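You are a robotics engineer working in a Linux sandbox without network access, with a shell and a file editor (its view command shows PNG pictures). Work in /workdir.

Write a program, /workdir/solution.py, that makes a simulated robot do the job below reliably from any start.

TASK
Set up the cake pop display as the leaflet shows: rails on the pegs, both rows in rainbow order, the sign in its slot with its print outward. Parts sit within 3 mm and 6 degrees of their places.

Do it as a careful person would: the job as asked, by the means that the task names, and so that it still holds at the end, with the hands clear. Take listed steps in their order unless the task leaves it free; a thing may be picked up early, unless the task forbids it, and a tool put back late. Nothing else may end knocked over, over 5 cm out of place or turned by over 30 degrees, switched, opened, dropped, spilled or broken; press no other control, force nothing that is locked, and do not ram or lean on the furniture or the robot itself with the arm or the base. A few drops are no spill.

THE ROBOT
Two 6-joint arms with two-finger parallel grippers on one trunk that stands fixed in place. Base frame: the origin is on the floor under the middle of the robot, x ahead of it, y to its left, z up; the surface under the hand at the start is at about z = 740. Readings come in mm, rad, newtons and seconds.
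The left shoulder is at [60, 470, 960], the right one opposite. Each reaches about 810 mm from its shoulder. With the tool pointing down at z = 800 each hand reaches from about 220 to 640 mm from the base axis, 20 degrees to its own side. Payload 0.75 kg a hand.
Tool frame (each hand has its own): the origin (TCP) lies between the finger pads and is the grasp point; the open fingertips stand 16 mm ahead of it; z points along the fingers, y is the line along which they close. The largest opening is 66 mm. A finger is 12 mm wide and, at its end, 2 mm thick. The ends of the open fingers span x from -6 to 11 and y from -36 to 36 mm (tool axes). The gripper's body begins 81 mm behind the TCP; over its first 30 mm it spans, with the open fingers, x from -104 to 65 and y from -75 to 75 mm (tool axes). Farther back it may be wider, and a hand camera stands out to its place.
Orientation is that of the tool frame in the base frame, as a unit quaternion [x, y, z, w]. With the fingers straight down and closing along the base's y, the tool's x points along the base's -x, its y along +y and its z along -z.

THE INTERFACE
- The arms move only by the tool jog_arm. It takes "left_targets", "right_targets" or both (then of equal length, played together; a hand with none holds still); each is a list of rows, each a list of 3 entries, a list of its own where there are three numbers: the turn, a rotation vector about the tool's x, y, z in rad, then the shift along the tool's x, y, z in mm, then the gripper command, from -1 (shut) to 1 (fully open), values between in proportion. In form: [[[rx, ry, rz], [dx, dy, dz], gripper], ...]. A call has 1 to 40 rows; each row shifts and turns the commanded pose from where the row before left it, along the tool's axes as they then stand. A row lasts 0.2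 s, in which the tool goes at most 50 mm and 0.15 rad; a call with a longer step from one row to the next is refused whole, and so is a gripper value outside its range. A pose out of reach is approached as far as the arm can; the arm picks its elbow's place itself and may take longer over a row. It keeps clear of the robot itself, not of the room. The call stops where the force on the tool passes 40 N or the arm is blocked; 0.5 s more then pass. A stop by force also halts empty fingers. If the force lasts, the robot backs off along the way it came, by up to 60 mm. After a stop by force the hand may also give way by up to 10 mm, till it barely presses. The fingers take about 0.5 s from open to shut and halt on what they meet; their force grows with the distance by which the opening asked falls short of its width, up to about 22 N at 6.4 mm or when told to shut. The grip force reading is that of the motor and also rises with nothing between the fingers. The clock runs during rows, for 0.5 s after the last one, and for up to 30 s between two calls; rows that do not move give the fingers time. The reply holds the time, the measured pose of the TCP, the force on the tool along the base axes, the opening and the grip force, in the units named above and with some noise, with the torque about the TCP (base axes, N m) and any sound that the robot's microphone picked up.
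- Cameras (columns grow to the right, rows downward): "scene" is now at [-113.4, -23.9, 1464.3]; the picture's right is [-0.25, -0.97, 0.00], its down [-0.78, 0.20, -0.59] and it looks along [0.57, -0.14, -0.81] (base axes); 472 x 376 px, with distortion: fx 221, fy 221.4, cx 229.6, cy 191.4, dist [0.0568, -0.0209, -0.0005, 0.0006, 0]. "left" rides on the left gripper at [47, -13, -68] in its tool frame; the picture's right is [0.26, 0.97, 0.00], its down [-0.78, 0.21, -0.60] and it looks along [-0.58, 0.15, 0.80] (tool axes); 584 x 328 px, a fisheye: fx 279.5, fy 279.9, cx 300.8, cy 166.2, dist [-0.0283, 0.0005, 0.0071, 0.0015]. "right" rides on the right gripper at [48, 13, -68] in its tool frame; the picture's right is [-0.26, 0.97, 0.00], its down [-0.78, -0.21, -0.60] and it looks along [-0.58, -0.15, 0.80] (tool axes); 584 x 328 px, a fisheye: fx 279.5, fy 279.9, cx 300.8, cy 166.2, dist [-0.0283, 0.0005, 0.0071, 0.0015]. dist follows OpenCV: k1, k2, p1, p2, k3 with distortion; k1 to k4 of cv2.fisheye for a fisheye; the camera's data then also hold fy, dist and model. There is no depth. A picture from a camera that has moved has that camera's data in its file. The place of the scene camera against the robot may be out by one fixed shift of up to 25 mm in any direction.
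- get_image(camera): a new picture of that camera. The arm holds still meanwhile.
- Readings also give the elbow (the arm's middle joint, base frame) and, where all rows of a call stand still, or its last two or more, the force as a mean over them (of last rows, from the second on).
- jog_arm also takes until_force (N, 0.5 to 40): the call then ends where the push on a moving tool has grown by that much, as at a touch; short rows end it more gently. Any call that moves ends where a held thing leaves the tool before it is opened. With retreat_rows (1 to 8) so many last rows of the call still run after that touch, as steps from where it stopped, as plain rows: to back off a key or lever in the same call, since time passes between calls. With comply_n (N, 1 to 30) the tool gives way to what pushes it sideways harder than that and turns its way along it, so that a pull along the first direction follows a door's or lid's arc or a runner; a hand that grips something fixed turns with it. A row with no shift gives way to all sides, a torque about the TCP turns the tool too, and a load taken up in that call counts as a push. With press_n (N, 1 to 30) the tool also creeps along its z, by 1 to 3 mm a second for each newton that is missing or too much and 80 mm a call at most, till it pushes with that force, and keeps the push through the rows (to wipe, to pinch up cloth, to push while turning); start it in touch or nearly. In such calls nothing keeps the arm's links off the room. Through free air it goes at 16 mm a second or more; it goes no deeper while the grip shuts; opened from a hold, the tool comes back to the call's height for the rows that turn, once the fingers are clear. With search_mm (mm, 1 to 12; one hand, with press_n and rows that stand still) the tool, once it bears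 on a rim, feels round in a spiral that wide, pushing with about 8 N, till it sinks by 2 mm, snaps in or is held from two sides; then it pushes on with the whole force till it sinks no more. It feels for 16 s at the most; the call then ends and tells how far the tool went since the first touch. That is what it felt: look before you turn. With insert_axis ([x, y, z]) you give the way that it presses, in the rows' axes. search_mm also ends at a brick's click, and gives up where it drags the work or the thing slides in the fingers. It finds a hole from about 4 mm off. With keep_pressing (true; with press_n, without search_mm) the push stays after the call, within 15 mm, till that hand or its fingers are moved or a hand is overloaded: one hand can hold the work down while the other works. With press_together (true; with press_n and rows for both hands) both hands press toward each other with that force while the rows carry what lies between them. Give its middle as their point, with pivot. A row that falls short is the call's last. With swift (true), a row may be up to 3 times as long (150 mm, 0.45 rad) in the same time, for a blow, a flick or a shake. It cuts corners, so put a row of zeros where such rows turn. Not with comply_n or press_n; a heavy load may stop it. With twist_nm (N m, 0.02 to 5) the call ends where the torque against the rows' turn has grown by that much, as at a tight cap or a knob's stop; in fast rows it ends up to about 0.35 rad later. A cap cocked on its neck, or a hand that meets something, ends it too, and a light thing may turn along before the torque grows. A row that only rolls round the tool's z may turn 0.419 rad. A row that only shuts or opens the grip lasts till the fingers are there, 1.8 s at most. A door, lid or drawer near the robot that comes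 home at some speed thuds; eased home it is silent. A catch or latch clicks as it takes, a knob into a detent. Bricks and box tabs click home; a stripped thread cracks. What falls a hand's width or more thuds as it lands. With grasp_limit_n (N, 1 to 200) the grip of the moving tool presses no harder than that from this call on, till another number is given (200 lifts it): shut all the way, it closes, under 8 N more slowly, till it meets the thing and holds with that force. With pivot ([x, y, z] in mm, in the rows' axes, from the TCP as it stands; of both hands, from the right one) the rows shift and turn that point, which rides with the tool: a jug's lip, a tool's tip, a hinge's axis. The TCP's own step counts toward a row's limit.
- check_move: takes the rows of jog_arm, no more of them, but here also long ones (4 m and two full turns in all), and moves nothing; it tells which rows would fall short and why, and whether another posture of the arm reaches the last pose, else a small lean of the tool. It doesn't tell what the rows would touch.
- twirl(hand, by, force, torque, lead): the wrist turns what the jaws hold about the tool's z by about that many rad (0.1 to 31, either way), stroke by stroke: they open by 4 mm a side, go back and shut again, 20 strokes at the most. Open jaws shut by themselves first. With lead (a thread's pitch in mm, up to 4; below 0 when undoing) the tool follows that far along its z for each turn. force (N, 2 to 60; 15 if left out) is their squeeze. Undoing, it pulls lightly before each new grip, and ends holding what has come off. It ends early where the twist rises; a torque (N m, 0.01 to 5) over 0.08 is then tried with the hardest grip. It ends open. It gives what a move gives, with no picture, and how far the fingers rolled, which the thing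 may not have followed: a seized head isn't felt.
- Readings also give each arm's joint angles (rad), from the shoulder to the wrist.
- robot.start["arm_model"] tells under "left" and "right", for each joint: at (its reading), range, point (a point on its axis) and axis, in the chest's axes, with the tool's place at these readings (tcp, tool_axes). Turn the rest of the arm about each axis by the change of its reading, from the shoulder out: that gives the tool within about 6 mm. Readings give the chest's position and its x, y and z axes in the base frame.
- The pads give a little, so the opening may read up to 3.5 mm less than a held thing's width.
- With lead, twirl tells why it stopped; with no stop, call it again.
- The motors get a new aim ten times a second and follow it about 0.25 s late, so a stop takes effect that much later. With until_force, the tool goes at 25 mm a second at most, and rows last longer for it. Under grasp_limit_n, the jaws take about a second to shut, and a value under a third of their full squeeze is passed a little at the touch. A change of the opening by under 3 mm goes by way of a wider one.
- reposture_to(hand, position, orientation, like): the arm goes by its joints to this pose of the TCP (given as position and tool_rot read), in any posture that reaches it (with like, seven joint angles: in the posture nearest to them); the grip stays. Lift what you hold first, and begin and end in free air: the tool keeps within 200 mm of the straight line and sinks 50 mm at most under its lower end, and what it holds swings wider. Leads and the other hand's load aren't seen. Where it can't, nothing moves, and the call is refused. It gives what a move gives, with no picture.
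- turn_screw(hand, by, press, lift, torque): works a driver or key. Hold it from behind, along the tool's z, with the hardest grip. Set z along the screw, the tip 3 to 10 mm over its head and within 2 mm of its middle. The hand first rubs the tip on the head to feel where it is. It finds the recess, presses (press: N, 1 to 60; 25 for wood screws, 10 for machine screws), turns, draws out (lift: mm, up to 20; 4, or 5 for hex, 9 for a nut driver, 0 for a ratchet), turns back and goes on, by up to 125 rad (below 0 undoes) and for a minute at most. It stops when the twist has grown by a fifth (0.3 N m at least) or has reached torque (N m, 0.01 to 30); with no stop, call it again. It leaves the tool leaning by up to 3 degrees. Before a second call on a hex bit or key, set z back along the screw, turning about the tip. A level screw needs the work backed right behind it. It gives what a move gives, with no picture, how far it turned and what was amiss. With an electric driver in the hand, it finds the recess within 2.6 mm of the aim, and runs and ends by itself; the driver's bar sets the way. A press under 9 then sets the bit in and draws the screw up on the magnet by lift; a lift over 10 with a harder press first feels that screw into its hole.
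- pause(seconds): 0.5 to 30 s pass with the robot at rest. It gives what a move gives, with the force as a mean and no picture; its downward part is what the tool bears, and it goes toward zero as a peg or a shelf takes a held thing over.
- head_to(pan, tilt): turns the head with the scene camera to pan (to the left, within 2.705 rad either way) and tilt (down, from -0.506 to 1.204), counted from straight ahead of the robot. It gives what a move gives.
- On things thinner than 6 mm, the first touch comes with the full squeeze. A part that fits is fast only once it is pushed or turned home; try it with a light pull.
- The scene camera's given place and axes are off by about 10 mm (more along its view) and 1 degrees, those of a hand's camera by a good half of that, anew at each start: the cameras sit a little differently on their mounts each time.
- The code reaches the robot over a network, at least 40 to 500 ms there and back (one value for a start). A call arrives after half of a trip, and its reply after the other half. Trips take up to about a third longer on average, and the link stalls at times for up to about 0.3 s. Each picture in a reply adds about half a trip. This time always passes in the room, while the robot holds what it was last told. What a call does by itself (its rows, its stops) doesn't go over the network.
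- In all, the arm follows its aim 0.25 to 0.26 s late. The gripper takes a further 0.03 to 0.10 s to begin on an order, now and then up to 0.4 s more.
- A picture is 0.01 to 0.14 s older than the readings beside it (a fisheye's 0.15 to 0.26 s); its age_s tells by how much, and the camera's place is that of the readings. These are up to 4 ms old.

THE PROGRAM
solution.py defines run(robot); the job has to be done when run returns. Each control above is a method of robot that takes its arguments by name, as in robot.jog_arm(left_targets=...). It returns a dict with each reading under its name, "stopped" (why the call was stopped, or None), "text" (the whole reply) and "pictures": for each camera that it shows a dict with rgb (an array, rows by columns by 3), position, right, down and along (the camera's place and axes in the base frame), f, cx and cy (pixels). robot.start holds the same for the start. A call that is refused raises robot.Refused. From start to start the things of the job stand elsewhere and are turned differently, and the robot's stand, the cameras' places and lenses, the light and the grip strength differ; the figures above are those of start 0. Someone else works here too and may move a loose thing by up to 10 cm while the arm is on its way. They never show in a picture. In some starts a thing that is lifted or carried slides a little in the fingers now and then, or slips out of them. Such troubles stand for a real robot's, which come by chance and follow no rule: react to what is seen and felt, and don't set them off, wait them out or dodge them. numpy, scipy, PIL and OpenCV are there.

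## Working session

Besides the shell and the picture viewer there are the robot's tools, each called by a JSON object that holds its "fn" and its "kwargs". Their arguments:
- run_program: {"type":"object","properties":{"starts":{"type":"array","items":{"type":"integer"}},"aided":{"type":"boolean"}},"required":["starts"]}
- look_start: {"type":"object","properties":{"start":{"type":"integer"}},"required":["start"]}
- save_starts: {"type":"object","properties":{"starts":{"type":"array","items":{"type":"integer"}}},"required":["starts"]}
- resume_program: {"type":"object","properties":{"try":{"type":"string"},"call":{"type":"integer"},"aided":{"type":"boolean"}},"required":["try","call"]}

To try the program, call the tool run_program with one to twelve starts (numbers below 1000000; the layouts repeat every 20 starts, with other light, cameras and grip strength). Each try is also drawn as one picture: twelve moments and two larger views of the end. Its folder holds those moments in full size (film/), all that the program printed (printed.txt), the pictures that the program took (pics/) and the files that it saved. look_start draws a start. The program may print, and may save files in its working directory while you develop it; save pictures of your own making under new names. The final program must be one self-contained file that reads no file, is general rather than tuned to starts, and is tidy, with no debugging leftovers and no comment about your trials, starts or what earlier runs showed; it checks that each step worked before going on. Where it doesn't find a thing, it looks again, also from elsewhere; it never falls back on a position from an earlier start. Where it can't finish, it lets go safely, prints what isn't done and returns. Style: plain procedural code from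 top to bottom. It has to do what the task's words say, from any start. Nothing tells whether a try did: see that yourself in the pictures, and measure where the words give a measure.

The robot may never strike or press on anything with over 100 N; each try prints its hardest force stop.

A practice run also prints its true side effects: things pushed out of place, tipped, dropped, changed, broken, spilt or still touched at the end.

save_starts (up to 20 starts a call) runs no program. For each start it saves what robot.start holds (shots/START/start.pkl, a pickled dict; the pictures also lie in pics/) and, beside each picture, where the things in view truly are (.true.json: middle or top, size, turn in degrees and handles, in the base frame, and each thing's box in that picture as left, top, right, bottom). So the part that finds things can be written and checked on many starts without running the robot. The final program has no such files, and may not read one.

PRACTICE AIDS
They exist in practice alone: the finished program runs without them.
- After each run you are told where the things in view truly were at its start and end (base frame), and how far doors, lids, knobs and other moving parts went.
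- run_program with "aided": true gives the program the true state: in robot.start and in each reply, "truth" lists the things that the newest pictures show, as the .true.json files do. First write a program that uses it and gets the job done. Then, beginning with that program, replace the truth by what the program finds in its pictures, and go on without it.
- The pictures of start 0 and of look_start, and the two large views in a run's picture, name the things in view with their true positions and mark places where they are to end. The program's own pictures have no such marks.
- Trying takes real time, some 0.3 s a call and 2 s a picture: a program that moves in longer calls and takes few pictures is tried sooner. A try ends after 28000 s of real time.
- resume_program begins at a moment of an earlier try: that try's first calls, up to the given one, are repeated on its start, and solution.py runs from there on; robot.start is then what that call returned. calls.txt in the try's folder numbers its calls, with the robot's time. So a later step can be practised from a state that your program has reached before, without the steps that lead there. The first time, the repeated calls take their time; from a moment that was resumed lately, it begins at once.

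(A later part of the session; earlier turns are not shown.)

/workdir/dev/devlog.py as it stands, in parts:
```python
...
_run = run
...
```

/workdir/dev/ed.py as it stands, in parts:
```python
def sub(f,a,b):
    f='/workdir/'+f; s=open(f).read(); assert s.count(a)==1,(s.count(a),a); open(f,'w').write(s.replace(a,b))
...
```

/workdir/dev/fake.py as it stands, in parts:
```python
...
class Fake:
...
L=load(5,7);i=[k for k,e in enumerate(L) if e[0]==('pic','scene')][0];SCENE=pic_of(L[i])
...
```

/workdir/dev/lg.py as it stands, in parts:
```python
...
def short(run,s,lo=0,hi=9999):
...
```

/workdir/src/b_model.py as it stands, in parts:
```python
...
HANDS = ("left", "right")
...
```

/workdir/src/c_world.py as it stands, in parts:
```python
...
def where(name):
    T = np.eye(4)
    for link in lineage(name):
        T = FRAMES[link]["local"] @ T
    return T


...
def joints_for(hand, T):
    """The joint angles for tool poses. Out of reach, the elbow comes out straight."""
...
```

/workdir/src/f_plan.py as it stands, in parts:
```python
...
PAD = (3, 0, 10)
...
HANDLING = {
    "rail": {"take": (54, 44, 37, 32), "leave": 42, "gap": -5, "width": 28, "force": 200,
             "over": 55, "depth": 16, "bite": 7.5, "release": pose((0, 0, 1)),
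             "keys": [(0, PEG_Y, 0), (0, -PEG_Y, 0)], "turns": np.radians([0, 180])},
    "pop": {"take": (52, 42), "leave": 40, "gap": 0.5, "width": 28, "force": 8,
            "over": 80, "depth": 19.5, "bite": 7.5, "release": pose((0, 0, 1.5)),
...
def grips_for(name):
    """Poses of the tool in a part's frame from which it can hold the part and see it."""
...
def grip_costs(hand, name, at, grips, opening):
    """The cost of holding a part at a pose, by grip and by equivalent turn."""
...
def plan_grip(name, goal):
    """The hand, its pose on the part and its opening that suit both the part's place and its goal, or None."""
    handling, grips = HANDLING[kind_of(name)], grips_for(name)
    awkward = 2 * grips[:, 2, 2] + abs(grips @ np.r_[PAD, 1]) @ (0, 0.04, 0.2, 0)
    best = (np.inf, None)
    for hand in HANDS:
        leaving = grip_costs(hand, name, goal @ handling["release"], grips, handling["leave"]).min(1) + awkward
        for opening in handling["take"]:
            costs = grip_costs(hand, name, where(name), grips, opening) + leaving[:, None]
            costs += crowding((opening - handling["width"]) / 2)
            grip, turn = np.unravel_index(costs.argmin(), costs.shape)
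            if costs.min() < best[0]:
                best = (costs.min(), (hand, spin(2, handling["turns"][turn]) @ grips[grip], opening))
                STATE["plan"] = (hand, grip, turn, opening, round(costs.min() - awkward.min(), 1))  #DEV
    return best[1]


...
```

```bash
cd /workdir/dev; cat build.py devlog.py lg.py fake.py ed.py; ls; ls ../runs
```

```text
import sys,glob
src=''.join(open(f).read() for f in sorted(glob.glob('/workdir/src/*.py')))
if sys.argv[1:]==['final']:
    src=''.join(l for l in src.splitlines(True) if not l.rstrip().endswith('#DEV'))
else:
    src+=open('/workdir/dev/devlog.py').read()
    for f in sys.argv[1:]: src+='\n'+open(f).read()
open('/workdir/solution.py','w').write(src)
compile(src,'solution.py','exec');print(len(src.splitlines()),'lines')


# ---- development wrapper
import pickle as _pickle, copy as _copy, time as _time, traceback as _tb
_LOG = []
_C = {"n": 0, "t": 0.0}
def note(*a):
    _LOG.append((_C["n"], _C["t"]) + _copy.deepcopy(a))
def snapshot(camera, wanted):
    note("state", camera, wanted, {k: dict(v) for k, v in FRAMES.items()}, list(THINGS), {k: dict(v) for k, v in ARMS.items()},
         {k: (v.astype(np.float32) if k == "cov" else v) for k, v in STATE.items() if k not in ("shown",)})
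class _Robot:
    def __init__(self, robot):
        self._r = robot; self.start = robot.start; self.Refused = robot.Refused
    def __getattr__(self, name):
        def call(**kw):
            if _C["t"] > _C.get("limit", 1000): raise KeyboardInterrupt("time limit")
            r = getattr(self._r, name)(**kw)
            _C["n"] += 1; _C["t"] = r.get("t", _C["t"])
            slim = {k: v for k, v in r.items() if k not in ("pictures", "text")}
            if r.get("stopped"): slim["text"] = r["text"]
            slim["pictures"] = {c: {k: v for k, v in p.items() if k != "rgb"} for c, p in r.get("pictures", {}).items()}
            note("call", name, {k: (len(v) if k.endswith("targets") else v) for k, v in kw.items()}, slim, _time.process_time(), _time.time())
            return r
        return call
_run = run
def run(robot):
    note("start", {k: v for k, v in robot.start.items()})
    try:
        (globals().get("dev_run") or _run)(_Robot(robot))
    except BaseException:
        print(_tb.format_exc()[-700:])
    finally:
        snapshot(None, ())
        _pickle.dump(_LOG, open("log.pkl", "wb"))
        print("t", _C["t"], "calls", _C["n"], "cpu", round(_time.process_time()))
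exec(open('/workdir/dev/v.py').read())
def note(*a): pass
def snapshot(*a): pass
def rd(run,s): return glob.glob(f'/workdir/runs/{run:03d}_*start{s}')[0]
_cache={}
def log(run,s):
    if (run,s) not in _cache:
        _cache.clear(); _cache[run,s]=pickle.load(open(rd(run,s)+'/log.pkl','rb'))
    return _cache[run,s]
def getpic(run,s,n):
    e=[e for e in log(run,s) if e[0]==n and e[2]=='call'][0]
    c,p=list(e[5]['pictures'].items())[0]
    k=len([x for x in log(run,s) if x[0]<=n and x[2]=='call' and c in x[5]['pictures']])
    f=sorted(glob.glob(f'{rd(run,s)}/pics/*_{c}.png'),key=lambda f:int(os.path.basename(f).split('_')[0]))[k]
    return dict(p,camera=c,rgb=np.ascontiguousarray(cv2.imread(f)[...,::-1]))
def setstate(e):
    for store in (FRAMES, THINGS, ARMS, STATE): store.clear()
    e=copy.deepcopy(e)
    FRAMES.update(e[5]);THINGS.extend(e[6]);ARMS.update(e[7]);STATE.update(e[8]);STATE['cov']=STATE['cov'].astype(float)
    for n in THINGS: FRAMES[n]['shape']=pop_shape(n.split()[1]) if kind_of(n)=='pop' else SHAPES[kind_of(n)]
    return e[3],e[4]
def state(run,s,n): return setstate([e for e in log(run,s) if e[0]==n and e[2]=='state'][0])
def looks(run,s): return [e[0] for e in log(run,s) if e[2]=='state' and e[3]]
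def show(run,s,kinds=None,lo=0,hi=9999,skip=('state','call','start','drive')):
    for e in log(run,s):
        if lo<=e[0]<=hi and (e[2] in kinds if kinds else e[2] not in skip):
            print(e[0],e[1],*[str(x).replace('np.float64','').replace('np.int64','').replace('\n','') for x in (e[2:5] if e[2]=='look' else e[2:])])
class Still:
    def __init__(s,p): s.p=p
    def get_image(s,camera): return {'pictures':{camera:s.p}}
def relook(run,s,n,sc=1.2):
    c,w=state(run,s,n);p=getpic(run,s,n)
    try: sh=look(Still(p),c,*w)
    except RuntimeError as e: print(n,e)
    return overlay(p,sc)
def view(items,cols=2,sc=1.2):
    mont([relook(*i,sc) for i in items],cols,'/workdir/tmp/m.png',1,[str(i) for i in items])
def brief(run,s,lo=0,hi=9999):
    out=''
    f=lambda a:','.join('%.1f'%x for x in np.ravel(a))
    for e in log(run,s):
        if not lo<=e[0]<=hi: continue
        k=e[2]
        if k=='bring': out+=f'\n#{e[0]} t{e[1]:.0f} {e[3]}->{e[4]} {e[5][1]:.0f} {e[6][0]} g{e[6][1]}/{e[6][3]}:'
        elif k=='look' and e[4]: out+=' '+'/'.join('%d'%(100*v) for v in e[4].values())
        elif k=='grip miss': out+=f' G({f(e[3])})'
        elif k=='gap': out+=f' gap{e[3]}'
        elif k=='line': out+=f' L({f(e[4])}'+(f'|{f(e[5])}' if abs(e[5]).max() else '')+f'|{e[6]*1000:.0f})'
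        elif k in('bite','down','seated'): out+=f' #{e[0]}{k}({f(e[3])})'
        elif k not in ('state','call','start','drive','look'): out+=f' [#{e[0]} {k} '+' '.join(str(x).replace('np.float64','') for x in e[3:])+']'
    print(s,out)
def short(run,s,lo=0,hi=9999):
    out='';n={'G':0,'L':0}
    f=lambda a:','.join('%.1f'%x for x in np.ravel(a))
    for e in log(run,s):
        if not lo<=e[0]<=hi: continue
        k=e[2]
        if k=='bring': out+=f'\n#{e[0]} t{e[1]:.0f} {e[3]} {e[6][0][0]}{e[6][1]}:'
        elif k=='look' and e[4]: out+=' %d'%(100*min(e[4].values()))
        elif k=='drive': out+='.'
        elif k=='gap': out+=f' gap{e[3]}'
        elif k in('bite','seated','slid','seek'): out+=f' #{e[0]}{k[:3]}({f(e[3])})'
        elif k=='missing': out+=f' M#{e[0]}'
        elif k=='trouble': out+=f' [#{e[0]} {e[3]}]'
        elif k=='survey': out+=f' S{e[3]}'
    print(s,out)
def truths(run,s):
    for e in log(run,s):
        if e[2]=='call' and e[3]=='get_image' or e[2]=='call' and 'truth' in e[5]:
            t=e[5].get('truth') or []
            yield e[0],(t['things'] if isinstance(t,dict) else t)
def crop(run,s,n,name=None,sc=2.4,half=(80,70),z=40,both=False):
    c,w=state(run,s,n);name=name or (w[0] if w else held_by(c)[0]);p=getpic(run,s,n)
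    try: sh=look(Still(p),c,*w)
    except RuntimeError as e: print(n,e)
    uv=project(p,carry(inv(where(c+' lens'))@where(name),(0,0,z)))
    f=lambda im:np.ascontiguousarray(cv2.getRectSubPix(im,(int(2*half[0]*sc),int(2*half[1]*sc)),tuple(map(float,uv*sc)))[::-1,::-1])
    a=f(overlay(p,sc,flip=False))
    return np.hstack([a,f(cv2.resize(p['rgb'],None,fx=sc,fy=sc,interpolation=cv2.INTER_CUBIC))]) if both else a
def crops(items,cols=4,**k):
    mont([crop(*i,**k) for i in items],cols,'/workdir/tmp/m.png',1,[str(i) for i in items])
# kinematic dry run: perfect arms, no pictures
exec(open("v.py").read())
exec(open('devlog.py').read())
_note=note
def note(*a):
    if a[0]=='bring': print(a[1].replace('pop ','')[:3]+a[1][-1],a[4][0][0]+'%d/%d/%.0f'%(a[4][1],a[4][3],a[4][4]),end=' | ')
def snapshot(*a): pass
class Fake:
    Refused=ValueError
    def __init__(s,st): s.start=st; s.t=0; s.gap={'left':66,'right':66}; s.T={}
    def jog_arm(s,left_targets=None,right_targets=None,**k):
        h='left' if left_targets else 'right'; rows=left_targets or right_targets
        for hh in HANDS: s.T.setdefault(hh,links(hh,ARMS[hh]['aim'])[5])
        for r,d,g in rows:
            assert np.linalg.norm(r)<=.15 and np.linalg.norm(d)<=50,(r,d)
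            s.T[h]=s.T[h]@pose(d,r)
        s.t+=.2*len(rows)+.7
        s.gap[h]=(g+1)*33 if g>-1 else (6 if not [1 for n in THINGS if kind_of(n)=='pop' and kind_of(FRAMES[n]['parent'])!='rail'] and open_moves()[0][0]=='sign' else 28)
        out={'stopped':None}
        for hh in HANDS:
            a=ARMS[hh];c=joints_for(hh,s.T[hh])
            a['friction']=FRICTION;q=np.clip(a['q'],c-lead_for(hh,c,np.ones(6)),c-lead_for(hh,c,-np.ones(6)));out[hh+'_position']=links(hh,q)[5][:3,3]
            j=np.zeros(7);j[JOINTS]=(q-a['zero'])*a['signs']
            out[hh+'_joint angles']=j;out[hh+'_finger_gap']=s.gap[hh]
        return out
    def head_to(s,**k): pass
    def get_image(s,camera): return {'pictures':{camera:SCENE}}
VIEWS=[]
def render(camera):
    p=R.start['pictures'][camera];v,u=np.mgrid[0:328:2,0:584:2];x=(u-p['cx'])/p['f'];y=(v-p['cy'])/p['f'];a=np.hypot(x,y)+1e-9
    rays=np.stack([x/a*np.sin(a),y/a*np.sin(a),np.cos(a)],-1).reshape(-1,3)
    return cast(solids(THINGS+screens_for(camera),where(camera+' lens')),rays)[1].reshape(164,292,3).astype(np.uint8)[::-1,::-1]*(a<1.04)[::-1,::-1,None]
def look(robot,camera,*w):
    key=(camera,tuple(held_by('left')+held_by('right')))
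    if '-r' in sys.argv and key not in [k for k,_ in VIEWS]: VIEWS.append((key,render(camera)))
    if FRAMES['sign']['parent'] in HANDS and ARMS[FRAMES['sign']['parent']]['opening']>5: FRAMES['sign']['local']=FRAMES['sign']['local']@pose((0,0,-5))
    robot.t+=.6; return dict.fromkeys(THINGS,1.)
def find_tip(*a): return True
_pt=plan_travel
def plan_travel(h,g):
    t=time.process_time();p=_pt(h,g)
    if '-v' in sys.argv or STATE['travel'][2]<0: print('T',STATE['travel'],end=' ')
    return p
def first_survey(robot):
    for h in HANDS: park(robot,h)
    THINGS[:]=['board',*LOOSE,'sign']
    set_frame('board',None,pose((421+DX,-30+DY,748),(0,0,-DY/450)))
    for n,p in zip(LOOSE,((68+SX,SY),(-58,0),(-126+RX,RY),(47,260),(47,-260),(-110,-272))): set_frame(n,'board',pose((*p,0)))
    set_frame('sign','rest',pose((0,0,6)))
    holes=[(b,s) for b in('block 1','block 2') for s in hole_seats(b)]
    for k,i in enumerate([3,6,2,7,5,10,4,9,1,8,0,11]):
        c=list(RAINBOW)[k//2];THINGS.append(f'pop {c} {k%2+1}');set_frame(THINGS[-1],*holes[(i+6)%12],shape=pop_shape(c))
    return True
def survey(robot):
    for h in HANDS: park(robot,h)
RX,RY=eval(os.environ.get('R','0,0'))
DX,DY,SX,SY=[float(a) for a in sys.argv[1:5]]
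L=load(5,7);i=[k for k,e in enumerate(L) if e[0]==('pic','scene')][0];SCENE=pic_of(L[i])
R=Fake(L[0][1]);_run(R);print('t',R.t,'cpu',time.process_time())
if VIEWS: mont([v for _,v in VIEWS],5,'../tmp/m.png')
def sub(f,a,b):
    f='/workdir/'+f; s=open(f).read(); assert s.count(a)==1,(s.count(a),a); open(f,'w').write(s.replace(a,b))
def func(f,name,new):
    f='/workdir/'+f; s=open(f).read(); a=s.index('def '+name+'('); b=s.find('\n\n\n',a)
    open(f,'w').write(s[:a]+new.strip('\n')+(s[b:] if b>0 else '\n'))
all.py
build.py
devlog.py
ed.py
fake.py
geo.py
kin.py
lg.py
mont.py
r1.py
r2.py
r3.py
t_dims.py
t_drv.py
t_err.py
t_find.py
t_fing.py
t_fit.py
t_fit2.py
t_fit3.py
t_fr.py
t_q.py
t_sort.py
t_tip.py
t_tips.py
v.py
x1.py
x2.py
x3.py
xlib.py
002_start1
003_start0
004_start1
005_start1
005_start5
005_start7
005_start9
006_start1
006_start10
006_start5
006_start7
007_start1
007_start10
007_start2
007_start3
007_start5
007_start7
008_start10
009_start10
009_start3
010_start1
010_start12
010_start4
010_start7
```

```bash
cd /workdir/dev; cat > /tmp/t.py <<'E'
import sys
src=open('fake.py').read()
src=src.replace("R=Fake(L[0][1]);_run(R)","""
_pg=plan_grip
def plan_grip(name,goal):
    if name=='sign':
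        h=HANDLING['sign'];g=grips_for(name)
        for hand in HANDS:
            print(hand,'leave',grip_costs(hand,name,goal@h['release'],g,h['leave']).min(1).round(1).reshape(6,5))
            for o in h['take']: print(hand,o,grip_costs(hand,name,where(name),g,o).min(1).round(1).reshape(6,5))
        print(joints_for('right',where(name)@g[:10]).round(2));print(joints_for('right',goal@h['release']@g[:10]).round(2))
    return _pg(name,goal)
R=Fake(L[0][1]);_run(R)""")
exec(src)
E
python /tmp/t.py 0 0 0 0
```

```text
Traceback (most recent call last):
  File "/tmp/t.py", line 14, in <module>
    exec(src)
    ~~~~^^^^^
  File "<string>", line 2, in <module>
  File "<string>", line 4, in <module>
ModuleNotFoundError: No module named 'mont'
```

```bash
cd /workdir/dev; cp /tmp/t.py t_sg.py; python t_sg.py 0 0 0 0
```

```text
rai2 r3/54/1 | rai1 r7/54/2 | yel1 r7/52/1 | gre1 r5/52/1 | blu1 r3/52/0 | pur1 r1/52/0 | ora2 l6/52/1 | red2 l4/52/0 | pur2 l3/52/0 | pur2 r4/52/0 | red1 r7/52/1 | ora1 r5/52/1 | blu2 l8/52/2 | gre2 l6/52/1 | yel2 l4/52/0 | left leave [[inf inf inf inf inf]
 [inf inf 6.3 4.7 4.9]
 [6.  6.8 inf inf inf]
 [5.1 5.1 5.4 5.4 5.4]
 [inf inf inf inf inf]
 [inf inf inf inf 7.3]]
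left 34 [[inf inf inf inf inf]
 [inf inf inf inf inf]
 [inf inf inf inf inf]
 [inf inf inf inf inf]
 [inf inf inf inf inf]
 [inf inf inf inf inf]]
left 18 [[inf inf inf inf inf]
 [inf inf inf inf inf]
 [inf inf inf inf inf]
 [inf inf inf inf inf]
 [inf inf inf inf inf]
 [inf inf inf inf inf]]
right leave [[5.  5.1 4.9 4.5 4.9]
 [5.7 6.  6.9 inf inf]
 [inf 5.8 4.5 3.8 5.1]
 [7.6 inf inf inf inf]
 [4.6 5.1 5.4 5.4 5.4]
 [5.6 5.4 5.  4.8 7.2]]
right 34 [[0.  0.  0.  0.1 0.1]
 [0.1 0.2 0.2 0.4 0.8]
 [0.  0.  0.  0.1 0.1]
 [0.2 0.2 0.4 0.7 1. ]
 [0.  0.1 0.1 0.2 0.3]
 [0.1 0.1 0.2 0.2 0.5]]
right 18 [[0.  0.  0.  0.1 0.1]
 [0.1 0.2 0.2 0.4 0.8]
 [0.  0.  0.  0.1 0.1]
 [0.2 0.2 0.4 0.7 1. ]
 [0.  0.1 0.1 0.2 0.3]
 [0.1 0.1 0.2 0.2 0.5]]
[[ 0.6   0.41  2.08  0.    0.66 -0.97]
 [ 0.56  0.39  2.11  0.1   0.61 -1.1 ]
 [ 0.51  0.38  2.14  0.23  0.57 -1.24]
 [ 0.46  0.37  2.17  0.4   0.54 -1.46]
 [ 0.4   0.36  2.2   0.6   0.53 -1.69]
 [ 0.58  0.4   2.09 -0.    0.65  2.15]
 [ 0.62  0.42  2.06 -0.09  0.71  2.26]
 [ 0.66  0.44  2.03 -0.16  0.76  2.35]
 [ 0.7   0.48  1.98 -0.23  0.84  2.44]
 [ 0.74  0.52  1.94 -0.29  0.92  2.52]]
[[ 0.91  1.11  0.75 -0.09  1.21 -0.63]
 [ 0.89  1.06  0.85 -0.05  1.11 -0.66]
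 [ 0.87  1.02  0.93  0.01  1.01 -0.71]
 [ 0.85  0.98  1.03  0.09  0.89 -0.78]
 [ 0.83  0.94  1.12  0.19  0.79 -0.87]
 [ 0.9   1.09  0.79 -0.09  1.19  2.5 ]
 [ 0.92  1.15  0.68 -0.13  1.3   2.53]
 [ 0.93  1.21  0.56 -0.17  1.42  2.54]
 [ 0.95  1.33  0.34 -0.22  1.6   2.54]
 [ 0.97  1.51  0.   -0.27  1.83  2.51]]
sign r3/34/5 | t 446.0000000000011 cpu 9.530269322
```

```bash
cd /workdir/dev; python - <<'E'
exec(open('ed.py').read())
sub('src/f_plan.py',"    awkward = 2 * grips[:, 2, 2] + abs(grips @ np.r_[PAD, 1]) @ (0, 0.04, 0.2, 0)\n","    awkward = 2 * grips[:, 2, 2] + abs(grips @ np.r_[PAD, 1]) @ (0, 0.04, 0.2, 0)\n    awkward += 12 * abs(grips[:, 1, 2]) * (name == \"sign\")\n")
E
python fake.py 0 0 0 0; python build.py
```

```text
rai2 r3/54/1 | rai1 r7/54/2 | yel1 r7/52/1 | gre1 r5/52/1 | blu1 r3/52/0 | pur1 r1/52/0 | ora2 l6/52/1 | red2 l4/52/0 | pur2 l3/52/0 | pur2 r4/52/0 | red1 r7/52/1 | ora1 r5/52/1 | blu2 l8/52/2 | gre2 l6/52/1 | yel2 l4/52/0 | sign r0/34/5 | T (0, 0, -1) t 446.20000000000107 cpu 9.910475782
1428 lines
```

{"fn": "run_program", "kwargs": {"starts": [21,26,28,29,33,34,36,38]}}

```text
start 21: the program ran to its end; ended at 469 s after 422 calls; force stops 0; side effects: none; picture: runs/011_start21/film.png
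truly, at the start (base frame, mm): stepped display stand middle [489.0, -30.0, 794.0], turned -90.0 degrees; wooden rail middle [363.0, -30.0, 761.0], turned -90.0 degrees; wooden rail middle [295.0, -30.0, 761.0], turned -90.0 degrees; red cake pop middle [408.0, 201.0, 806.0], turned -90.0 degrees; orange cake pop middle [408.0, 263.0, 806.0], turned -90.0 degrees; yellow cake pop middle [528.0, 202.0, 806.0], turned -90.0 degrees; green cake pop middle [468.0, 260.0, 806.0], turned -90.0 degrees; blue cake pop middle [468.0, 200.0, 806.0], turned -90.0 degrees; purple cake pop middle [528.0, 260.0, 806.0], turned -90.0 degrees; red cake pop middle [468.0, -261.0, 805.0], turned -90.0 degrees; orange cake pop middle [468.0, -321.0, 805.0], turned -90.0 degrees; yellow cake pop middle [528.0, -261.0, 805.0], turned -90.0 degrees; green cake pop middle [528.0, -321.0, 805.0], turned -90.0 degrees; blue cake pop middle [408.0, -261.0, 805.0], turned -90.0 degrees; purple cake pop middle [408.0, -321.0, 805.0], turned -90.0 degrees; name sign middle [311.0, -302.0, 774.0], turned -90.0 degrees
truly, at the end (base frame, mm): stepped display stand middle [489.0, -30.0, 794.0], turned -90.0 degrees; wooden rail middle [534.0, -30.0, 837.0], turned -90.0 degrees; wooden rail middle [476.0, -30.0, 795.0], turned -90.0 degrees; red cake pop middle [537.0, 82.0, 881.0], turned -125.0 degrees; orange cake pop middle [536.0, 36.0, 881.0], turned -123.0 degrees; yellow cake pop middle [478.0, -9.0, 839.0], turned -131.0 degrees; green cake pop middle [476.0, -56.0, 839.0], turned -162.0 degrees; blue cake pop middle [477.0, -101.0, 839.0], turned -141.0 degrees; purple cake pop middle [478.0, -144.0, 839.0], turned -14.0 degrees; red cake pop middle [478.0, 87.0, 839.0], turned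 -40.0 degrees; orange cake pop middle [474.0, 41.0, 839.0], turned -28.0 degrees; yellow cake pop middle [536.0, -8.0, 881.0], turned -171.0 degrees; green cake pop middle [536.0, -54.0, 881.0], turned 2.0 degrees; blue cake pop middle [537.0, -97.0, 881.0], turned -67.0 degrees; purple cake pop middle [537.0, -143.0, 881.0], turned -60.0 degrees; name sign middle [433.0, -30.0, 773.0], turned -90.0 degrees
t 468.6 calls 422 cpu 39

start 26: the program ran to its end; ended at 206 s after 171 calls; force stops 0; side effects: none; picture: runs/011_start26/film.png
truly, at the start (base frame, mm): stepped display stand middle [496.0, -34.0, 794.0], turned -91.0 degrees; wooden rail middle [370.0, -33.0, 761.0], turned -91.0 degrees; wooden rail middle [302.0, -32.0, 761.0], turned -91.0 degrees; red cake pop middle [418.0, 199.0, 806.0], turned -91.0 degrees; orange cake pop middle [418.0, 260.0, 806.0], turned -91.0 degrees; yellow cake pop middle [538.0, 199.0, 806.0], turned -91.0 degrees; green cake pop middle [478.0, 257.0, 806.0], turned -91.0 degrees; blue cake pop middle [478.0, 200.0, 806.0], turned -91.0 degrees; purple cake pop middle [538.0, 256.0, 806.0], turned -91.0 degrees; red cake pop middle [472.0, -264.0, 805.0], turned -91.0 degrees; orange cake pop middle [471.0, -324.0, 805.0], turned -91.0 degrees; yellow cake pop middle [531.0, -266.0, 805.0], turned -91.0 degrees; green cake pop middle [531.0, -325.0, 805.0], turned -91.0 degrees; blue cake pop middle [412.0, -264.0, 805.0], turned -91.0 degrees; purple cake pop middle [411.0, -324.0, 805.0], turned -91.0 degrees; name sign middle [314.0, -304.0, 774.0], turned -91.0 degrees
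truly, at the end (base frame, mm): stepped display stand middle [495.0, -35.0, 794.0], turned -91.0 degrees; wooden rail middle [484.0, -33.0, 820.0], turned -91.0 degrees; wooden rail middle [483.0, -35.0, 795.0], turned -91.0 degrees; red cake pop middle [418.0, 199.0, 806.0], turned -91.0 degrees; orange cake pop middle [419.0, 261.0, 806.0], turned -90.0 degrees; yellow cake pop middle [538.0, 200.0, 806.0], turned -91.0 degrees; green cake pop middle [479.0, 255.0, 806.0], turned -90.0 degrees; blue cake pop middle [478.0, 200.0, 806.0], turned -91.0 degrees; purple cake pop middle [539.0, 255.0, 806.0], turned -90.0 degrees; red cake pop middle [472.0, -263.0, 805.0], turned -91.0 degrees; orange cake pop middle [472.0, -324.0, 805.0], turned -91.0 degrees; yellow cake pop middle [532.0, -264.0, 805.0], turned -92.0 degrees; green cake pop middle [532.0, -324.0, 805.0], turned -91.0 degrees; blue cake pop middle [412.0, -263.0, 805.0], turned -91.0 degrees; purple cake pop middle [412.0, -323.0, 805.0], turned -91.0 degrees; name sign middle [314.0, -304.0, 774.0], turned -91.0 degrees
Looking again: rail 2 not seen where expected
Looking again: rail 2 not seen where expected
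Looking again: rail 2 not seen where expected
Looking again: rail 2 not seen where expected
Looking again: the left arm stopped: stopped in row 1 (right hand): the held thing left the tool; the commanded pose is now the measured one
Looking again: rail 1 not seen where expected
Looking again: rail 1 not seen where expected
t 206.2 calls 171 cpu 19

start 28: the program ran to its end; ended at 544 s after 395 calls; force stops 0; side effects: none; picture: runs/011_start28/film.png
truly, at the start (base frame, mm): stepped display stand middle [490.0, -35.0, 794.0], turned -89.0 degrees; wooden rail middle [364.0, -38.0, 761.0], turned -89.0 degrees; wooden rail middle [296.0, -39.0, 761.0], turned -89.0 degrees; red cake pop middle [403.0, 195.0, 806.0], turned -89.0 degrees; orange cake pop middle [402.0, 255.0, 806.0], turned -89.0 degrees; yellow cake pop middle [523.0, 198.0, 806.0], turned -89.0 degrees; green cake pop middle [462.0, 255.0, 806.0], turned -89.0 degrees; blue cake pop middle [463.0, 195.0, 806.0], turned -89.0 degrees; purple cake pop middle [522.0, 256.0, 806.0], turned -89.0 degrees; red cake pop middle [474.0, -266.0, 805.0], turned -89.0 degrees; orange cake pop middle [475.0, -326.0, 805.0], turned -89.0 degrees; yellow cake pop middle [534.0, -265.0, 805.0], turned -89.0 degrees; green cake pop middle [535.0, -325.0, 805.0], turned -89.0 degrees; blue cake pop middle [414.0, -268.0, 805.0], turned -89.0 degrees; purple cake pop middle [415.0, -327.0, 805.0], turned -89.0 degrees; name sign middle [318.0, -311.0, 774.0], turned -89.0 degrees
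truly, at the end (base frame, mm): stepped display stand middle [489.0, -35.0, 794.0], turned -89.0 degrees; wooden rail middle [535.0, -34.0, 837.0], turned -88.0 degrees; wooden rail middle [477.0, -35.0, 795.0], turned -89.0 degrees; red cake pop middle [533.0, 79.0, 881.0], turned -141.0 degrees; orange cake pop middle [533.0, 33.0, 881.0], turned -129.0 degrees; yellow cake pop middle [477.0, -14.0, 839.0], turned -130.0 degrees; green cake pop middle [478.0, -60.0, 839.0], turned -129.0 degrees; blue cake pop middle [478.0, -106.0, 839.0], turned -141.0 degrees; purple cake pop middle [482.0, -148.0, 839.0], turned -36.0 degrees; red cake pop middle [475.0, 82.0, 839.0], turned -37.0 degrees; orange cake pop middle [477.0, 35.0, 839.0], turned -47.0 degrees; yellow cake pop middle [533.0, -9.0, 881.0], turned 4.0 degrees; green cake pop middle [537.0, -54.0, 881.0], turned 24.0 degrees; blue cake pop middle [538.0, -101.0, 881.0], turned -77.0 degrees; purple cake pop middle [541.0, -146.0, 880.0], turned -66.0 degrees; name sign middle [433.0, -36.0, 773.0], turned -89.0 degrees
Looking again: sign not seen where expected
t 542.8 calls 395 cpu 36

start 29: the program ran to its end; ended at 338 s after 271 calls; force stops 0; side effects: none; picture: runs/011_start29/film.png
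truly, at the start (base frame, mm): stepped display stand middle [489.0, -30.0, 794.0], turned -90.0 degrees; wooden rail middle [363.0, -30.0, 761.0], turned -90.0 degrees; wooden rail middle [295.0, -30.0, 761.0], turned -90.0 degrees; red cake pop middle [408.0, 201.0, 806.0], turned -90.0 degrees; orange cake pop middle [408.0, 263.0, 806.0], turned -90.0 degrees; yellow cake pop middle [528.0, 202.0, 806.0], turned -90.0 degrees; green cake pop middle [468.0, 260.0, 806.0], turned -90.0 degrees; blue cake pop middle [468.0, 200.0, 806.0], turned -90.0 degrees; purple cake pop middle [528.0, 260.0, 806.0], turned -90.0 degrees; red cake pop middle [468.0, -261.0, 805.0], turned -90.0 degrees; orange cake pop middle [468.0, -321.0, 805.0], turned -90.0 degrees; yellow cake pop middle [528.0, -261.0, 805.0], turned -90.0 degrees; green cake pop middle [528.0, -321.0, 805.0], turned -90.0 degrees; blue cake pop middle [408.0, -261.0, 805.0], turned -90.0 degrees; purple cake pop middle [408.0, -321.0, 805.0], turned -90.0 degrees; name sign middle [311.0, -302.0, 774.0], turned -90.0 degrees
truly, at the end (base frame, mm): stepped display stand middle [489.0, -30.0, 794.0], turned -90.0 degrees; wooden rail middle [535.0, -30.0, 837.0], turned -90.0 degrees; wooden rail middle [477.0, -30.0, 795.0], turned -90.0 degrees; red cake pop middle [533.0, 83.0, 881.0], turned -135.0 degrees; orange cake pop middle [537.0, 37.0, 881.0], turned -131.0 degrees; yellow cake pop middle [528.0, 204.0, 805.0], turned -91.0 degrees; green cake pop middle [468.0, 260.0, 805.0], turned -89.0 degrees; blue cake pop middle [468.0, 200.0, 805.0], turned -90.0 degrees; purple cake pop middle [501.0, -6.0, 851.0], turned -21.0 degrees; red cake pop middle [469.0, -259.0, 805.0], turned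 -91.0 degrees; orange cake pop middle [469.0, -319.0, 805.0], turned -91.0 degrees; yellow cake pop middle [537.0, -6.0, 881.0], turned 5.0 degrees; green cake pop middle [535.0, -51.0, 881.0], turned 22.0 degrees; blue cake pop middle [532.0, -97.0, 881.0], turned -77.0 degrees; purple cake pop middle [533.0, -144.0, 881.0], turned -70.0 degrees; name sign middle [311.0, -302.0, 774.0], turned -90.0 degrees
Looking again: pop purple 2 not seen where expected
Looking again: pop purple 2 not seen where expected
Looking again: pop purple 2 not seen where expected
Looking again: pop purple 2 not seen where expected
Looking again: pop purple 2 not seen where expected
Looking again: pop purple 2 not seen where expected
Looking again: pop purple 2 not seen where expected
t 338.0 calls 271 cpu 30

start 33: the program ran to its end; ended at 507 s after 430 calls; force stops 0; side effects: none; picture: runs/011_start33/film.png
truly, at the start (base frame, mm): stepped display stand middle [489.0, -30.0, 794.0], turned -90.0 degrees; wooden rail middle [363.0, -30.0, 761.0], turned -90.0 degrees; wooden rail middle [295.0, -30.0, 761.0], turned -90.0 degrees; red cake pop middle [408.0, 201.0, 806.0], turned -90.0 degrees; orange cake pop middle [408.0, 262.0, 806.0], turned -90.0 degrees; yellow cake pop middle [528.0, 201.0, 806.0], turned -90.0 degrees; green cake pop middle [468.0, 261.0, 806.0], turned -90.0 degrees; blue cake pop middle [468.0, 201.0, 806.0], turned -90.0 degrees; purple cake pop middle [528.0, 261.0, 806.0], turned -90.0 degrees; red cake pop middle [468.0, -261.0, 805.0], turned -90.0 degrees; orange cake pop middle [468.0, -321.0, 805.0], turned -90.0 degrees; yellow cake pop middle [528.0, -261.0, 805.0], turned -90.0 degrees; green cake pop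 middle [528.0, -320.0, 805.0], turned -90.0 degrees; blue cake pop middle [408.0, -261.0, 805.0], turned -90.0 degrees; purple cake pop middle [408.0, -320.0, 805.0], turned -90.0 degrees; name sign middle [311.0, -302.0, 774.0], turned -90.0 degrees
truly, at the end (base frame, mm): stepped display stand middle [489.0, -30.0, 794.0], turned -90.0 degrees; wooden rail middle [534.0, -30.0, 837.0], turned -90.0 degrees; wooden rail middle [477.0, -29.0, 795.0], turned -90.0 degrees; red cake pop middle [535.0, 83.0, 881.0], turned -133.0 degrees; orange cake pop middle [537.0, 37.0, 881.0], turned -126.0 degrees; yellow cake pop middle [477.0, -8.0, 839.0], turned -172.0 degrees; green cake pop middle [479.0, -55.0, 839.0], turned -120.0 degrees; blue cake pop middle [477.0, -101.0, 839.0], turned -143.0 degrees; purple cake pop middle [479.0, -142.0, 839.0], turned 7.0 degrees; red cake pop middle [476.0, 88.0, 839.0], turned -39.0 degrees; orange cake pop middle [479.0, 42.0, 839.0], turned -25.0 degrees; yellow cake pop middle [533.0, -5.0, 881.0], turned -9.0 degrees; green cake pop middle [532.0, -50.0, 881.0], turned 23.0 degrees; blue cake pop middle [532.0, -96.0, 881.0], turned -67.0 degrees; purple cake pop middle [537.0, -143.0, 881.0], turned -69.0 degrees; name sign middle [433.0, -30.0, 773.0], turned -90.0 degrees
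t 506.5 calls 430 cpu 40

start 34: the program ran to its end; ended at 475 s after 400 calls; force stops 0; side effects: none; picture: runs/011_start34/film.png
truly, at the start (base frame, mm): stepped display stand middle [489.0, -30.0, 794.0], turned -90.0 degrees; wooden rail middle [363.0, -30.0, 761.0], turned -90.0 degrees; wooden rail middle [295.0, -30.0, 761.0], turned -90.0 degrees; red cake pop middle [408.0, 201.0, 806.0], turned -90.0 degrees; orange cake pop middle [408.0, 262.0, 806.0], turned -90.0 degrees; yellow cake pop middle [528.0, 202.0, 806.0], turned -90.0 degrees; green cake pop middle [468.0, 260.0, 806.0], turned -90.0 degrees; blue cake pop middle [468.0, 200.0, 806.0], turned -90.0 degrees; purple cake pop middle [528.0, 260.0, 806.0], turned -90.0 degrees; red cake pop middle [468.0, -261.0, 805.0], turned -90.0 degrees; orange cake pop middle [468.0, -321.0, 805.0], turned -90.0 degrees; yellow cake pop middle [528.0, -261.0, 805.0], turned -90.0 degrees; green cake pop middle [528.0, -321.0, 805.0], turned -90.0 degrees; blue cake pop middle [408.0, -261.0, 805.0], turned -90.0 degrees; purple cake pop middle [408.0, -321.0, 805.0], turned -90.0 degrees; name sign middle [311.0, -302.0, 774.0], turned -90.0 degrees
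truly, at the end (base frame, mm): stepped display stand middle [489.0, -30.0, 794.0], turned -90.0 degrees; wooden rail middle [535.0, -30.0, 837.0], turned -90.0 degrees; wooden rail middle [476.0, -30.0, 795.0], turned -90.0 degrees; red cake pop middle [536.0, 83.0, 881.0], turned -135.0 degrees; orange cake pop middle [537.0, 37.0, 881.0], turned -131.0 degrees; yellow cake pop middle [478.0, -9.0, 839.0], turned -121.0 degrees; green cake pop middle [477.0, -56.0, 839.0], turned -162.0 degrees; blue cake pop middle [474.0, -101.0, 839.0], turned -143.0 degrees; purple cake pop middle [475.0, -143.0, 838.0], turned 1.0 degrees; red cake pop middle [474.0, 87.0, 839.0], turned -37.0 degrees; orange cake pop middle [474.0, 41.0, 839.0], turned -23.0 degrees; yellow cake pop middle [533.0, -5.0, 881.0], turned 10.0 degrees; green cake pop middle [537.0, -51.0, 881.0], turned 2.0 degrees; blue cake pop middle [538.0, -97.0, 880.0], turned -67.0 degrees; purple cake pop middle [537.0, -143.0, 880.0], turned -62.0 degrees; name sign middle [433.0, -29.0, 773.0], turned -90.0 degrees
t 473.8 calls 400 cpu 37

start 36: the program ran to its end; ended at 387 s after 338 calls; force stops 0; side effects: pops blue is still touched; picture: runs/011_start36/film.png
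truly, at the start (base frame, mm): stepped display stand middle [489.0, -30.0, 794.0], turned -90.0 degrees; wooden rail middle [363.0, -30.0, 761.0], turned -90.0 degrees; wooden rail middle [295.0, -30.0, 761.0], turned -90.0 degrees; red cake pop middle [408.0, 202.0, 806.0], turned -90.0 degrees; orange cake pop middle [408.0, 263.0, 806.0], turned -90.0 degrees; yellow cake pop middle [528.0, 202.0, 806.0], turned -90.0 degrees; green cake pop middle [468.0, 261.0, 806.0], turned -90.0 degrees; blue cake pop middle [468.0, 201.0, 806.0], turned -90.0 degrees; purple cake pop middle [528.0, 261.0, 806.0], turned -90.0 degrees; red cake pop middle [468.0, -261.0, 805.0], turned -90.0 degrees; orange cake pop middle [468.0, -321.0, 805.0], turned -90.0 degrees; yellow cake pop middle [528.0, -261.0, 805.0], turned -90.0 degrees; green cake pop middle [528.0, -321.0, 805.0], turned -90.0 degrees; blue cake pop middle [408.0, -261.0, 805.0], turned -90.0 degrees; purple cake pop middle [408.0, -321.0, 805.0], turned -90.0 degrees; name sign middle [311.0, -302.0, 774.0], turned -90.0 degrees
truly, at the end (base frame, mm): stepped display stand middle [489.0, -30.0, 794.0], turned -90.0 degrees; wooden rail middle [535.0, -30.0, 837.0], turned -90.0 degrees; wooden rail middle [477.0, -30.0, 795.0], turned -90.0 degrees; red cake pop middle [533.0, 83.0, 881.0], turned -135.0 degrees; orange cake pop middle [536.0, 37.0, 881.0], turned -132.0 degrees; yellow cake pop middle [528.0, 200.0, 806.0], turned -90.0 degrees; green cake pop middle [468.0, 260.0, 806.0], turned -90.0 degrees; blue cake pop middle [219.0, 254.0, 1057.0], turned -54.0 degrees; purple cake pop middle [480.0, -143.0, 839.0], turned -19.0 degrees; red cake pop middle [477.0, 87.0, 839.0], turned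 -27.0 degrees; orange cake pop middle [479.0, 41.0, 839.0], turned -39.0 degrees; yellow cake pop middle [533.0, -5.0, 881.0], turned 3.0 degrees; green cake pop middle [533.0, -51.0, 881.0], turned 23.0 degrees; blue cake pop middle [536.0, -97.0, 881.0], turned -68.0 degrees; purple cake pop middle [537.0, -143.0, 880.0], turned -71.0 degrees; name sign middle [311.0, -302.0, 774.0], turned -90.0 degrees
Looking again: pop blue 2 could not be lined up
Looking again: the place of pop blue 2 is out of reach
Looking again: the place of pop blue 2 is out of reach
Looking again: the place of pop blue 2 is out of reach
Looking again: the place of pop blue 2 is out of reach
Looking again: the place of pop blue 2 is out of reach
Looking again: the place of pop blue 2 is out of reach
t 386.6 calls 338 cpu 33

start 38: the program ran to its end; ended at 524 s after 426 calls; force stops 0; side effects: none; picture: runs/011_start38/film.png
truly, at the start (base frame, mm): stepped display stand middle [490.0, -37.0, 794.0], turned -89.0 degrees; wooden rail middle [364.0, -40.0, 761.0], turned -89.0 degrees; wooden rail middle [296.0, -41.0, 761.0], turned -89.0 degrees; red cake pop middle [403.0, 194.0, 806.0], turned -89.0 degrees; orange cake pop middle [402.0, 253.0, 806.0], turned -89.0 degrees; yellow cake pop middle [523.0, 196.0, 806.0], turned -89.0 degrees; green cake pop middle [462.0, 253.0, 806.0], turned -89.0 degrees; blue cake pop middle [463.0, 194.0, 806.0], turned -89.0 degrees; purple cake pop middle [522.0, 255.0, 806.0], turned -89.0 degrees; red cake pop middle [474.0, -268.0, 805.0], turned -89.0 degrees; orange cake pop middle [476.0, -328.0, 805.0], turned -89.0 degrees; yellow cake pop middle [534.0, -267.0, 805.0], turned -89.0 degrees;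 green cake pop middle [536.0, -326.0, 805.0], turned -89.0 degrees; blue cake pop middle [415.0, -269.0, 805.0], turned -89.0 degrees; purple cake pop middle [416.0, -329.0, 805.0], turned -89.0 degrees; name sign middle [319.0, -313.0, 774.0], turned -89.0 degrees
truly, at the end (base frame, mm): stepped display stand middle [490.0, -36.0, 794.0], turned -89.0 degrees; wooden rail middle [536.0, -35.0, 837.0], turned -89.0 degrees; wooden rail middle [478.0, -37.0, 795.0], turned -89.0 degrees; red cake pop middle [535.0, 78.0, 881.0], turned -122.0 degrees; orange cake pop middle [536.0, 32.0, 881.0], turned -118.0 degrees; yellow cake pop middle [480.0, -16.0, 839.0], turned -111.0 degrees; green cake pop middle [476.0, -62.0, 839.0], turned -119.0 degrees; blue cake pop middle [477.0, -108.0, 839.0], turned -142.0 degrees; purple cake pop middle [478.0, -150.0, 839.0], turned -38.0 degrees; red cake pop middle [473.0, 80.0, 839.0], turned -35.0 degrees; orange cake pop middle [474.0, 34.0, 839.0], turned -38.0 degrees; yellow cake pop middle [533.0, -10.0, 881.0], turned -7.0 degrees; green cake pop middle [539.0, -55.0, 881.0], turned 24.0 degrees; blue cake pop middle [540.0, -101.0, 881.0], turned -67.0 degrees; purple cake pop middle [541.0, -148.0, 881.0], turned -58.0 degrees; name sign middle [434.0, -37.0, 773.0], turned -89.0 degrees
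t 522.7 calls 426 cpu 39
```

View /workdir/runs/011_start21/film.png

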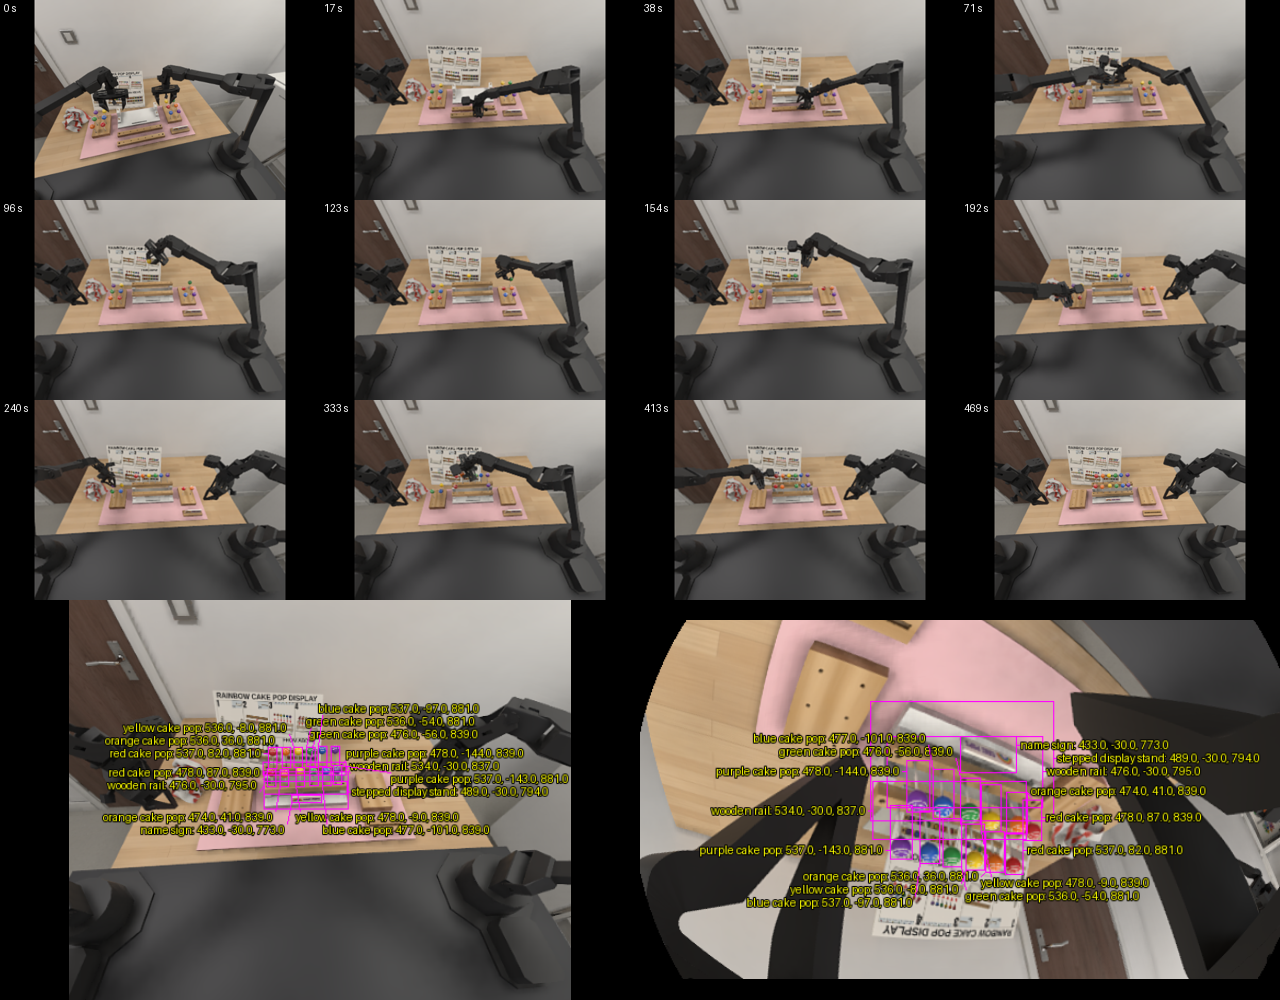

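```bash
cd /workdir/dev; python - <<'E'
exec(open('lg.py').read())
for s in (26,29,36): short(11,s)
short(11,28,340)
short(11,21,370)
E
```

```text
26 ..
#6 t7 rail 2 r3:. 79.. 87 gap27.4... 50. 65.... 67. M#27 11 [#27 rail 2 not seen where expected].... S[].. 59. 70... 56. M#47 9 [#47 rail 2 not seen where expected].... S[].. 50. 69. 56. M#65 6 [#65 rail 2 not seen where expected].... S[].. 50. 71........... 66.. 65. 62 #98bit(0.8,0.1,2.3,1.0,0.1,1.1). 71... 71. M#108 11 [#108 rail 2 not seen where expected].... S[].. 72. 70. 75. 48 #127bit(0.4,0.7,4.1,1.1,0.7,2.7). 50... 63. 49 #138bit(0.5,0.6,3.4,1.0,0.6,4.7).. 54 #142sea(-0.2,-0.2,-0.1,0.2,-0.2,0.0)
#142 t160 rail 1 r7:.. 76.. 70 gap27.8.. [#152 the left arm stopped: stopped in row 1 (right hand): the held thing left the tool; the commanded pose is now the measured one]... S[].. M#161 50 [#161 rail 1 not seen where expected].... S[].. M#171 50 [#171 rail 1 not seen where expected]
29 ..
#6 t7 rail 2 r3:. 89.. 92 gap27.6... 69. 64... 63. 57 #27bit(0.6,1.0,6.8,1.4,1.0,6.3).. 74 #31sea(0.3,-0.1,0.0,0.1,-0.1,-0.3)
#31 t37 rail 1 r7:.. 88.. 63 gap27.6... 49. 76... 74. 73 #53bit(-0.1,0.2,3.9,0.4,0.2,6.4).. 85 #57sea(-0.2,0.1,-0.8,-0.1,0.1,-0.9)
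#57 t68 pop yellow 1 r5:.. 82.. 81 gap28.2.. 74. 81... 84.. 84.... 84. 84 #83bit(0.6,0.7,3.0). 79. 84. 83. 84 #91bit(0.1,0.6,4.9).. 80 #95sea(0.0,-0.0,0.0)
#95 t114 pop green 1 r3:. 87.. 93 gap28.3.. 79. 87... 88. 80 #112bit(0.7,0.1,8.4).. 84 #116sea(0.0,0.0,-0.6)
#116 t143 pop blue 1 r3:. 83.. 78 gap27.7.. 70. 70...... 70. 70 #136bit(0.3,0.0,6.9).. 84 #140sea(0.0,-0.0,-0.7)
#140 t172 pop purple 1 r1:. 86.. 87 gap28.2.. 79. 76.. 75.... 74. 75 #161bit(0.5,-0.1,8.0).. 74 #165sea(0.0,-0.0,0.2)
#165 t201 pop orange 2 l6:.. 70.. 85 gap28.3.. 79. 85. 82. 83. 69 #183bit(-0.1,0.4,4.8).. 78 #187sea(0.0,0.0,-0.9)
#187 t228 pop red 2 l4:. 83... 72 gap27.6.. 66. 82... 76. 80. 74 #207bit(0.1,-0.3,5.2).. 92 #211sea(-0.0,-0.0,0.3)
#211 t256 pop purple 2 l3:. 76.. 77 gap25.7.. 45. 48...... 49. 52 #231bit(2.9,-1.6,5.5).. M#235 9 [#235 pop purple 2 not seen where expected]. S[]
#239 t291 pop purple 2 r4:. M#241 9 [#241 pop purple 2 not seen where expected]. S[]
#245 t300 pop purple 2 r4:. M#247 10 [#247 pop purple 2 not seen where expected]. S[]
#251 t308 pop purple 2 r4:. M#253 12 [#253 pop purple 2 not seen where expected]. S[]
#257 t316 pop purple 2 r3:. M#259 27 [#259 pop purple 2 not seen where expected]. S[]
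#263 t325 pop purple 2 r3:. M#265 27 [#265 pop purple 2 not seen where expected]. S[]
#269 t333 pop purple 2 r3:. M#271 27 [#271 pop purple 2 not seen where expected]
36 ..
#6 t6 rail 2 r3:. 82.. 85 gap27.4... 73. 66... 60. 62 #27bit(0.9,0.8,7.5,1.1,0.8,5.4).. 75 #31sea(0.4,-0.3,-0.2,0.0,-0.3,-0.5)
#31 t35 rail 1 r7:.. 92.. 76 gap27.7... 81. 75.. 71. 75 #52bit(-0.3,0.4,6.1,0.9,0.3,4.7).. 96 #56sea(-0.3,0.4,-0.2,-0.2,0.4,-0.7)
#56 t62 pop yellow 1 r5:.. 76.. 83 gap28.3.. 81. 70... 73. 72 #74bit(0.2,0.5,4.7).. 77 #78sea(0.0,-0.0,-1.0)
#78 t92 pop green 1 r3:. 93.. 90 gap28.3.. 84. 89. 85. 85. 79. 85 #97bit(0.1,0.4,6.0).. 87 #101sea(0.0,0.0,-0.6)
#101 t120 pop blue 1 r3:. 82.. 84 gap27.7.. 77. 77. 77. 76. 77 #118bit(0.2,0.2,8.0).. 83 #122sea(0.0,-0.0,-0.8)
#122 t143 pop purple 1 r1:. 90.. 91 gap28.6.. 86. 86.. 86.. 79. 78 #141bit(0.2,0.8,6.6).. 90 #145sea(-0.0,-0.1,-1.6)
#145 t169 pop orange 1 l6:.. 84.. 83 gap28.3.. 83. 89. 86.... 89. 79 #166bit(0.2,-0.3,6.6).. 87 #170sea(0.0,0.0,-1.3)
#170 t199 pop red 1 l4:. 86.. 76 gap27.4.. 51. 63.... 50. 68 #188bit(0.6,-0.3,6.3).. 86 #192sea(0.0,-0.0,-1.0)
#192 t224 pop purple 2 l3:. 81.. 70 gap28.0.. 48. 56..... 54... 54. 55 #215bit(0.7,0.2,7.0).. 72 #219sea(0.0,-0.0,-1.4)
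#219 t256 pop purple 2 r4:.. 72... 92 gap27.4.. 86. 85. 85.. 85.. 85. 85. 86 #244bit(0.4,0.5,5.7).. 80 #248sea(0.0,0.0,-0.3)
#248 t287 pop red 2 r7:. 83.. 87. 87 gap28.3.. 83. 83.. 79. 80. 83 #268bit(0.6,0.4,8.8).. 81 #272sea(0.0,0.0,0.1)
#272 t314 pop orange 2 r5:. 85.. 85 gap27.7.. 84. 74... 78. 81 #289bit(0.3,0.6,3.6).. 79 #293sea(0.0,-0.0,-1.0)
#293 t340 pop blue 2 l8:.. 82.. 87 gap28.3.. 83. 78 [#305 pop blue 2 could not be lined up]... S[] [#311 the place of pop blue 2 is out of reach].. S[] [#316 the place of pop blue 2 is out of reach]... S[] [#322 the place of pop blue 2 is out of reach].. S[] [#327 the place of pop blue 2 is out of reach]... S[] [#333 the place of pop blue 2 is out of reach].. S[] [#338 the place of pop blue 2 is out of reach]
28 . 72. 86.. 87. 85 #348bit(0.4,0.2,8.7).. 86 #352sea(0.0,0.0,-0.6)
#352 t484 sign r0:.. 71.. 77 gap4.9... 50. M#365 54 [#365 sign not seen where expected].... S[].. 50. 48... 57. 56 #386bit(-0.2,0.5,-0.5,-0.1,0.5,0.5) 47 #388sli(-0.1,-1.1,10.2,0.2,-1.1,10.8). 53 #390sea(-0.1,-0.6,2.2,-0.0,-0.6,3.0).. S[]
21 . 81 gap28.2.. 72. 90. 80. 90 #381bit(0.7,0.4,7.0).. 85 #385sea(0.0,-0.0,-0.4)
#385 t427 sign r0:.. 71.. 69 gap4.8... 82. 60...... 70. 70. 68 #413bit(1.1,0.5,1.6,1.9,0.5,-1.0) 51 #415sli(0.8,-0.5,10.7,1.3,-0.5,10.4). 65 #417sea(0.0,-0.0,2.2,0.1,-0.1,3.2).. S[]
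```

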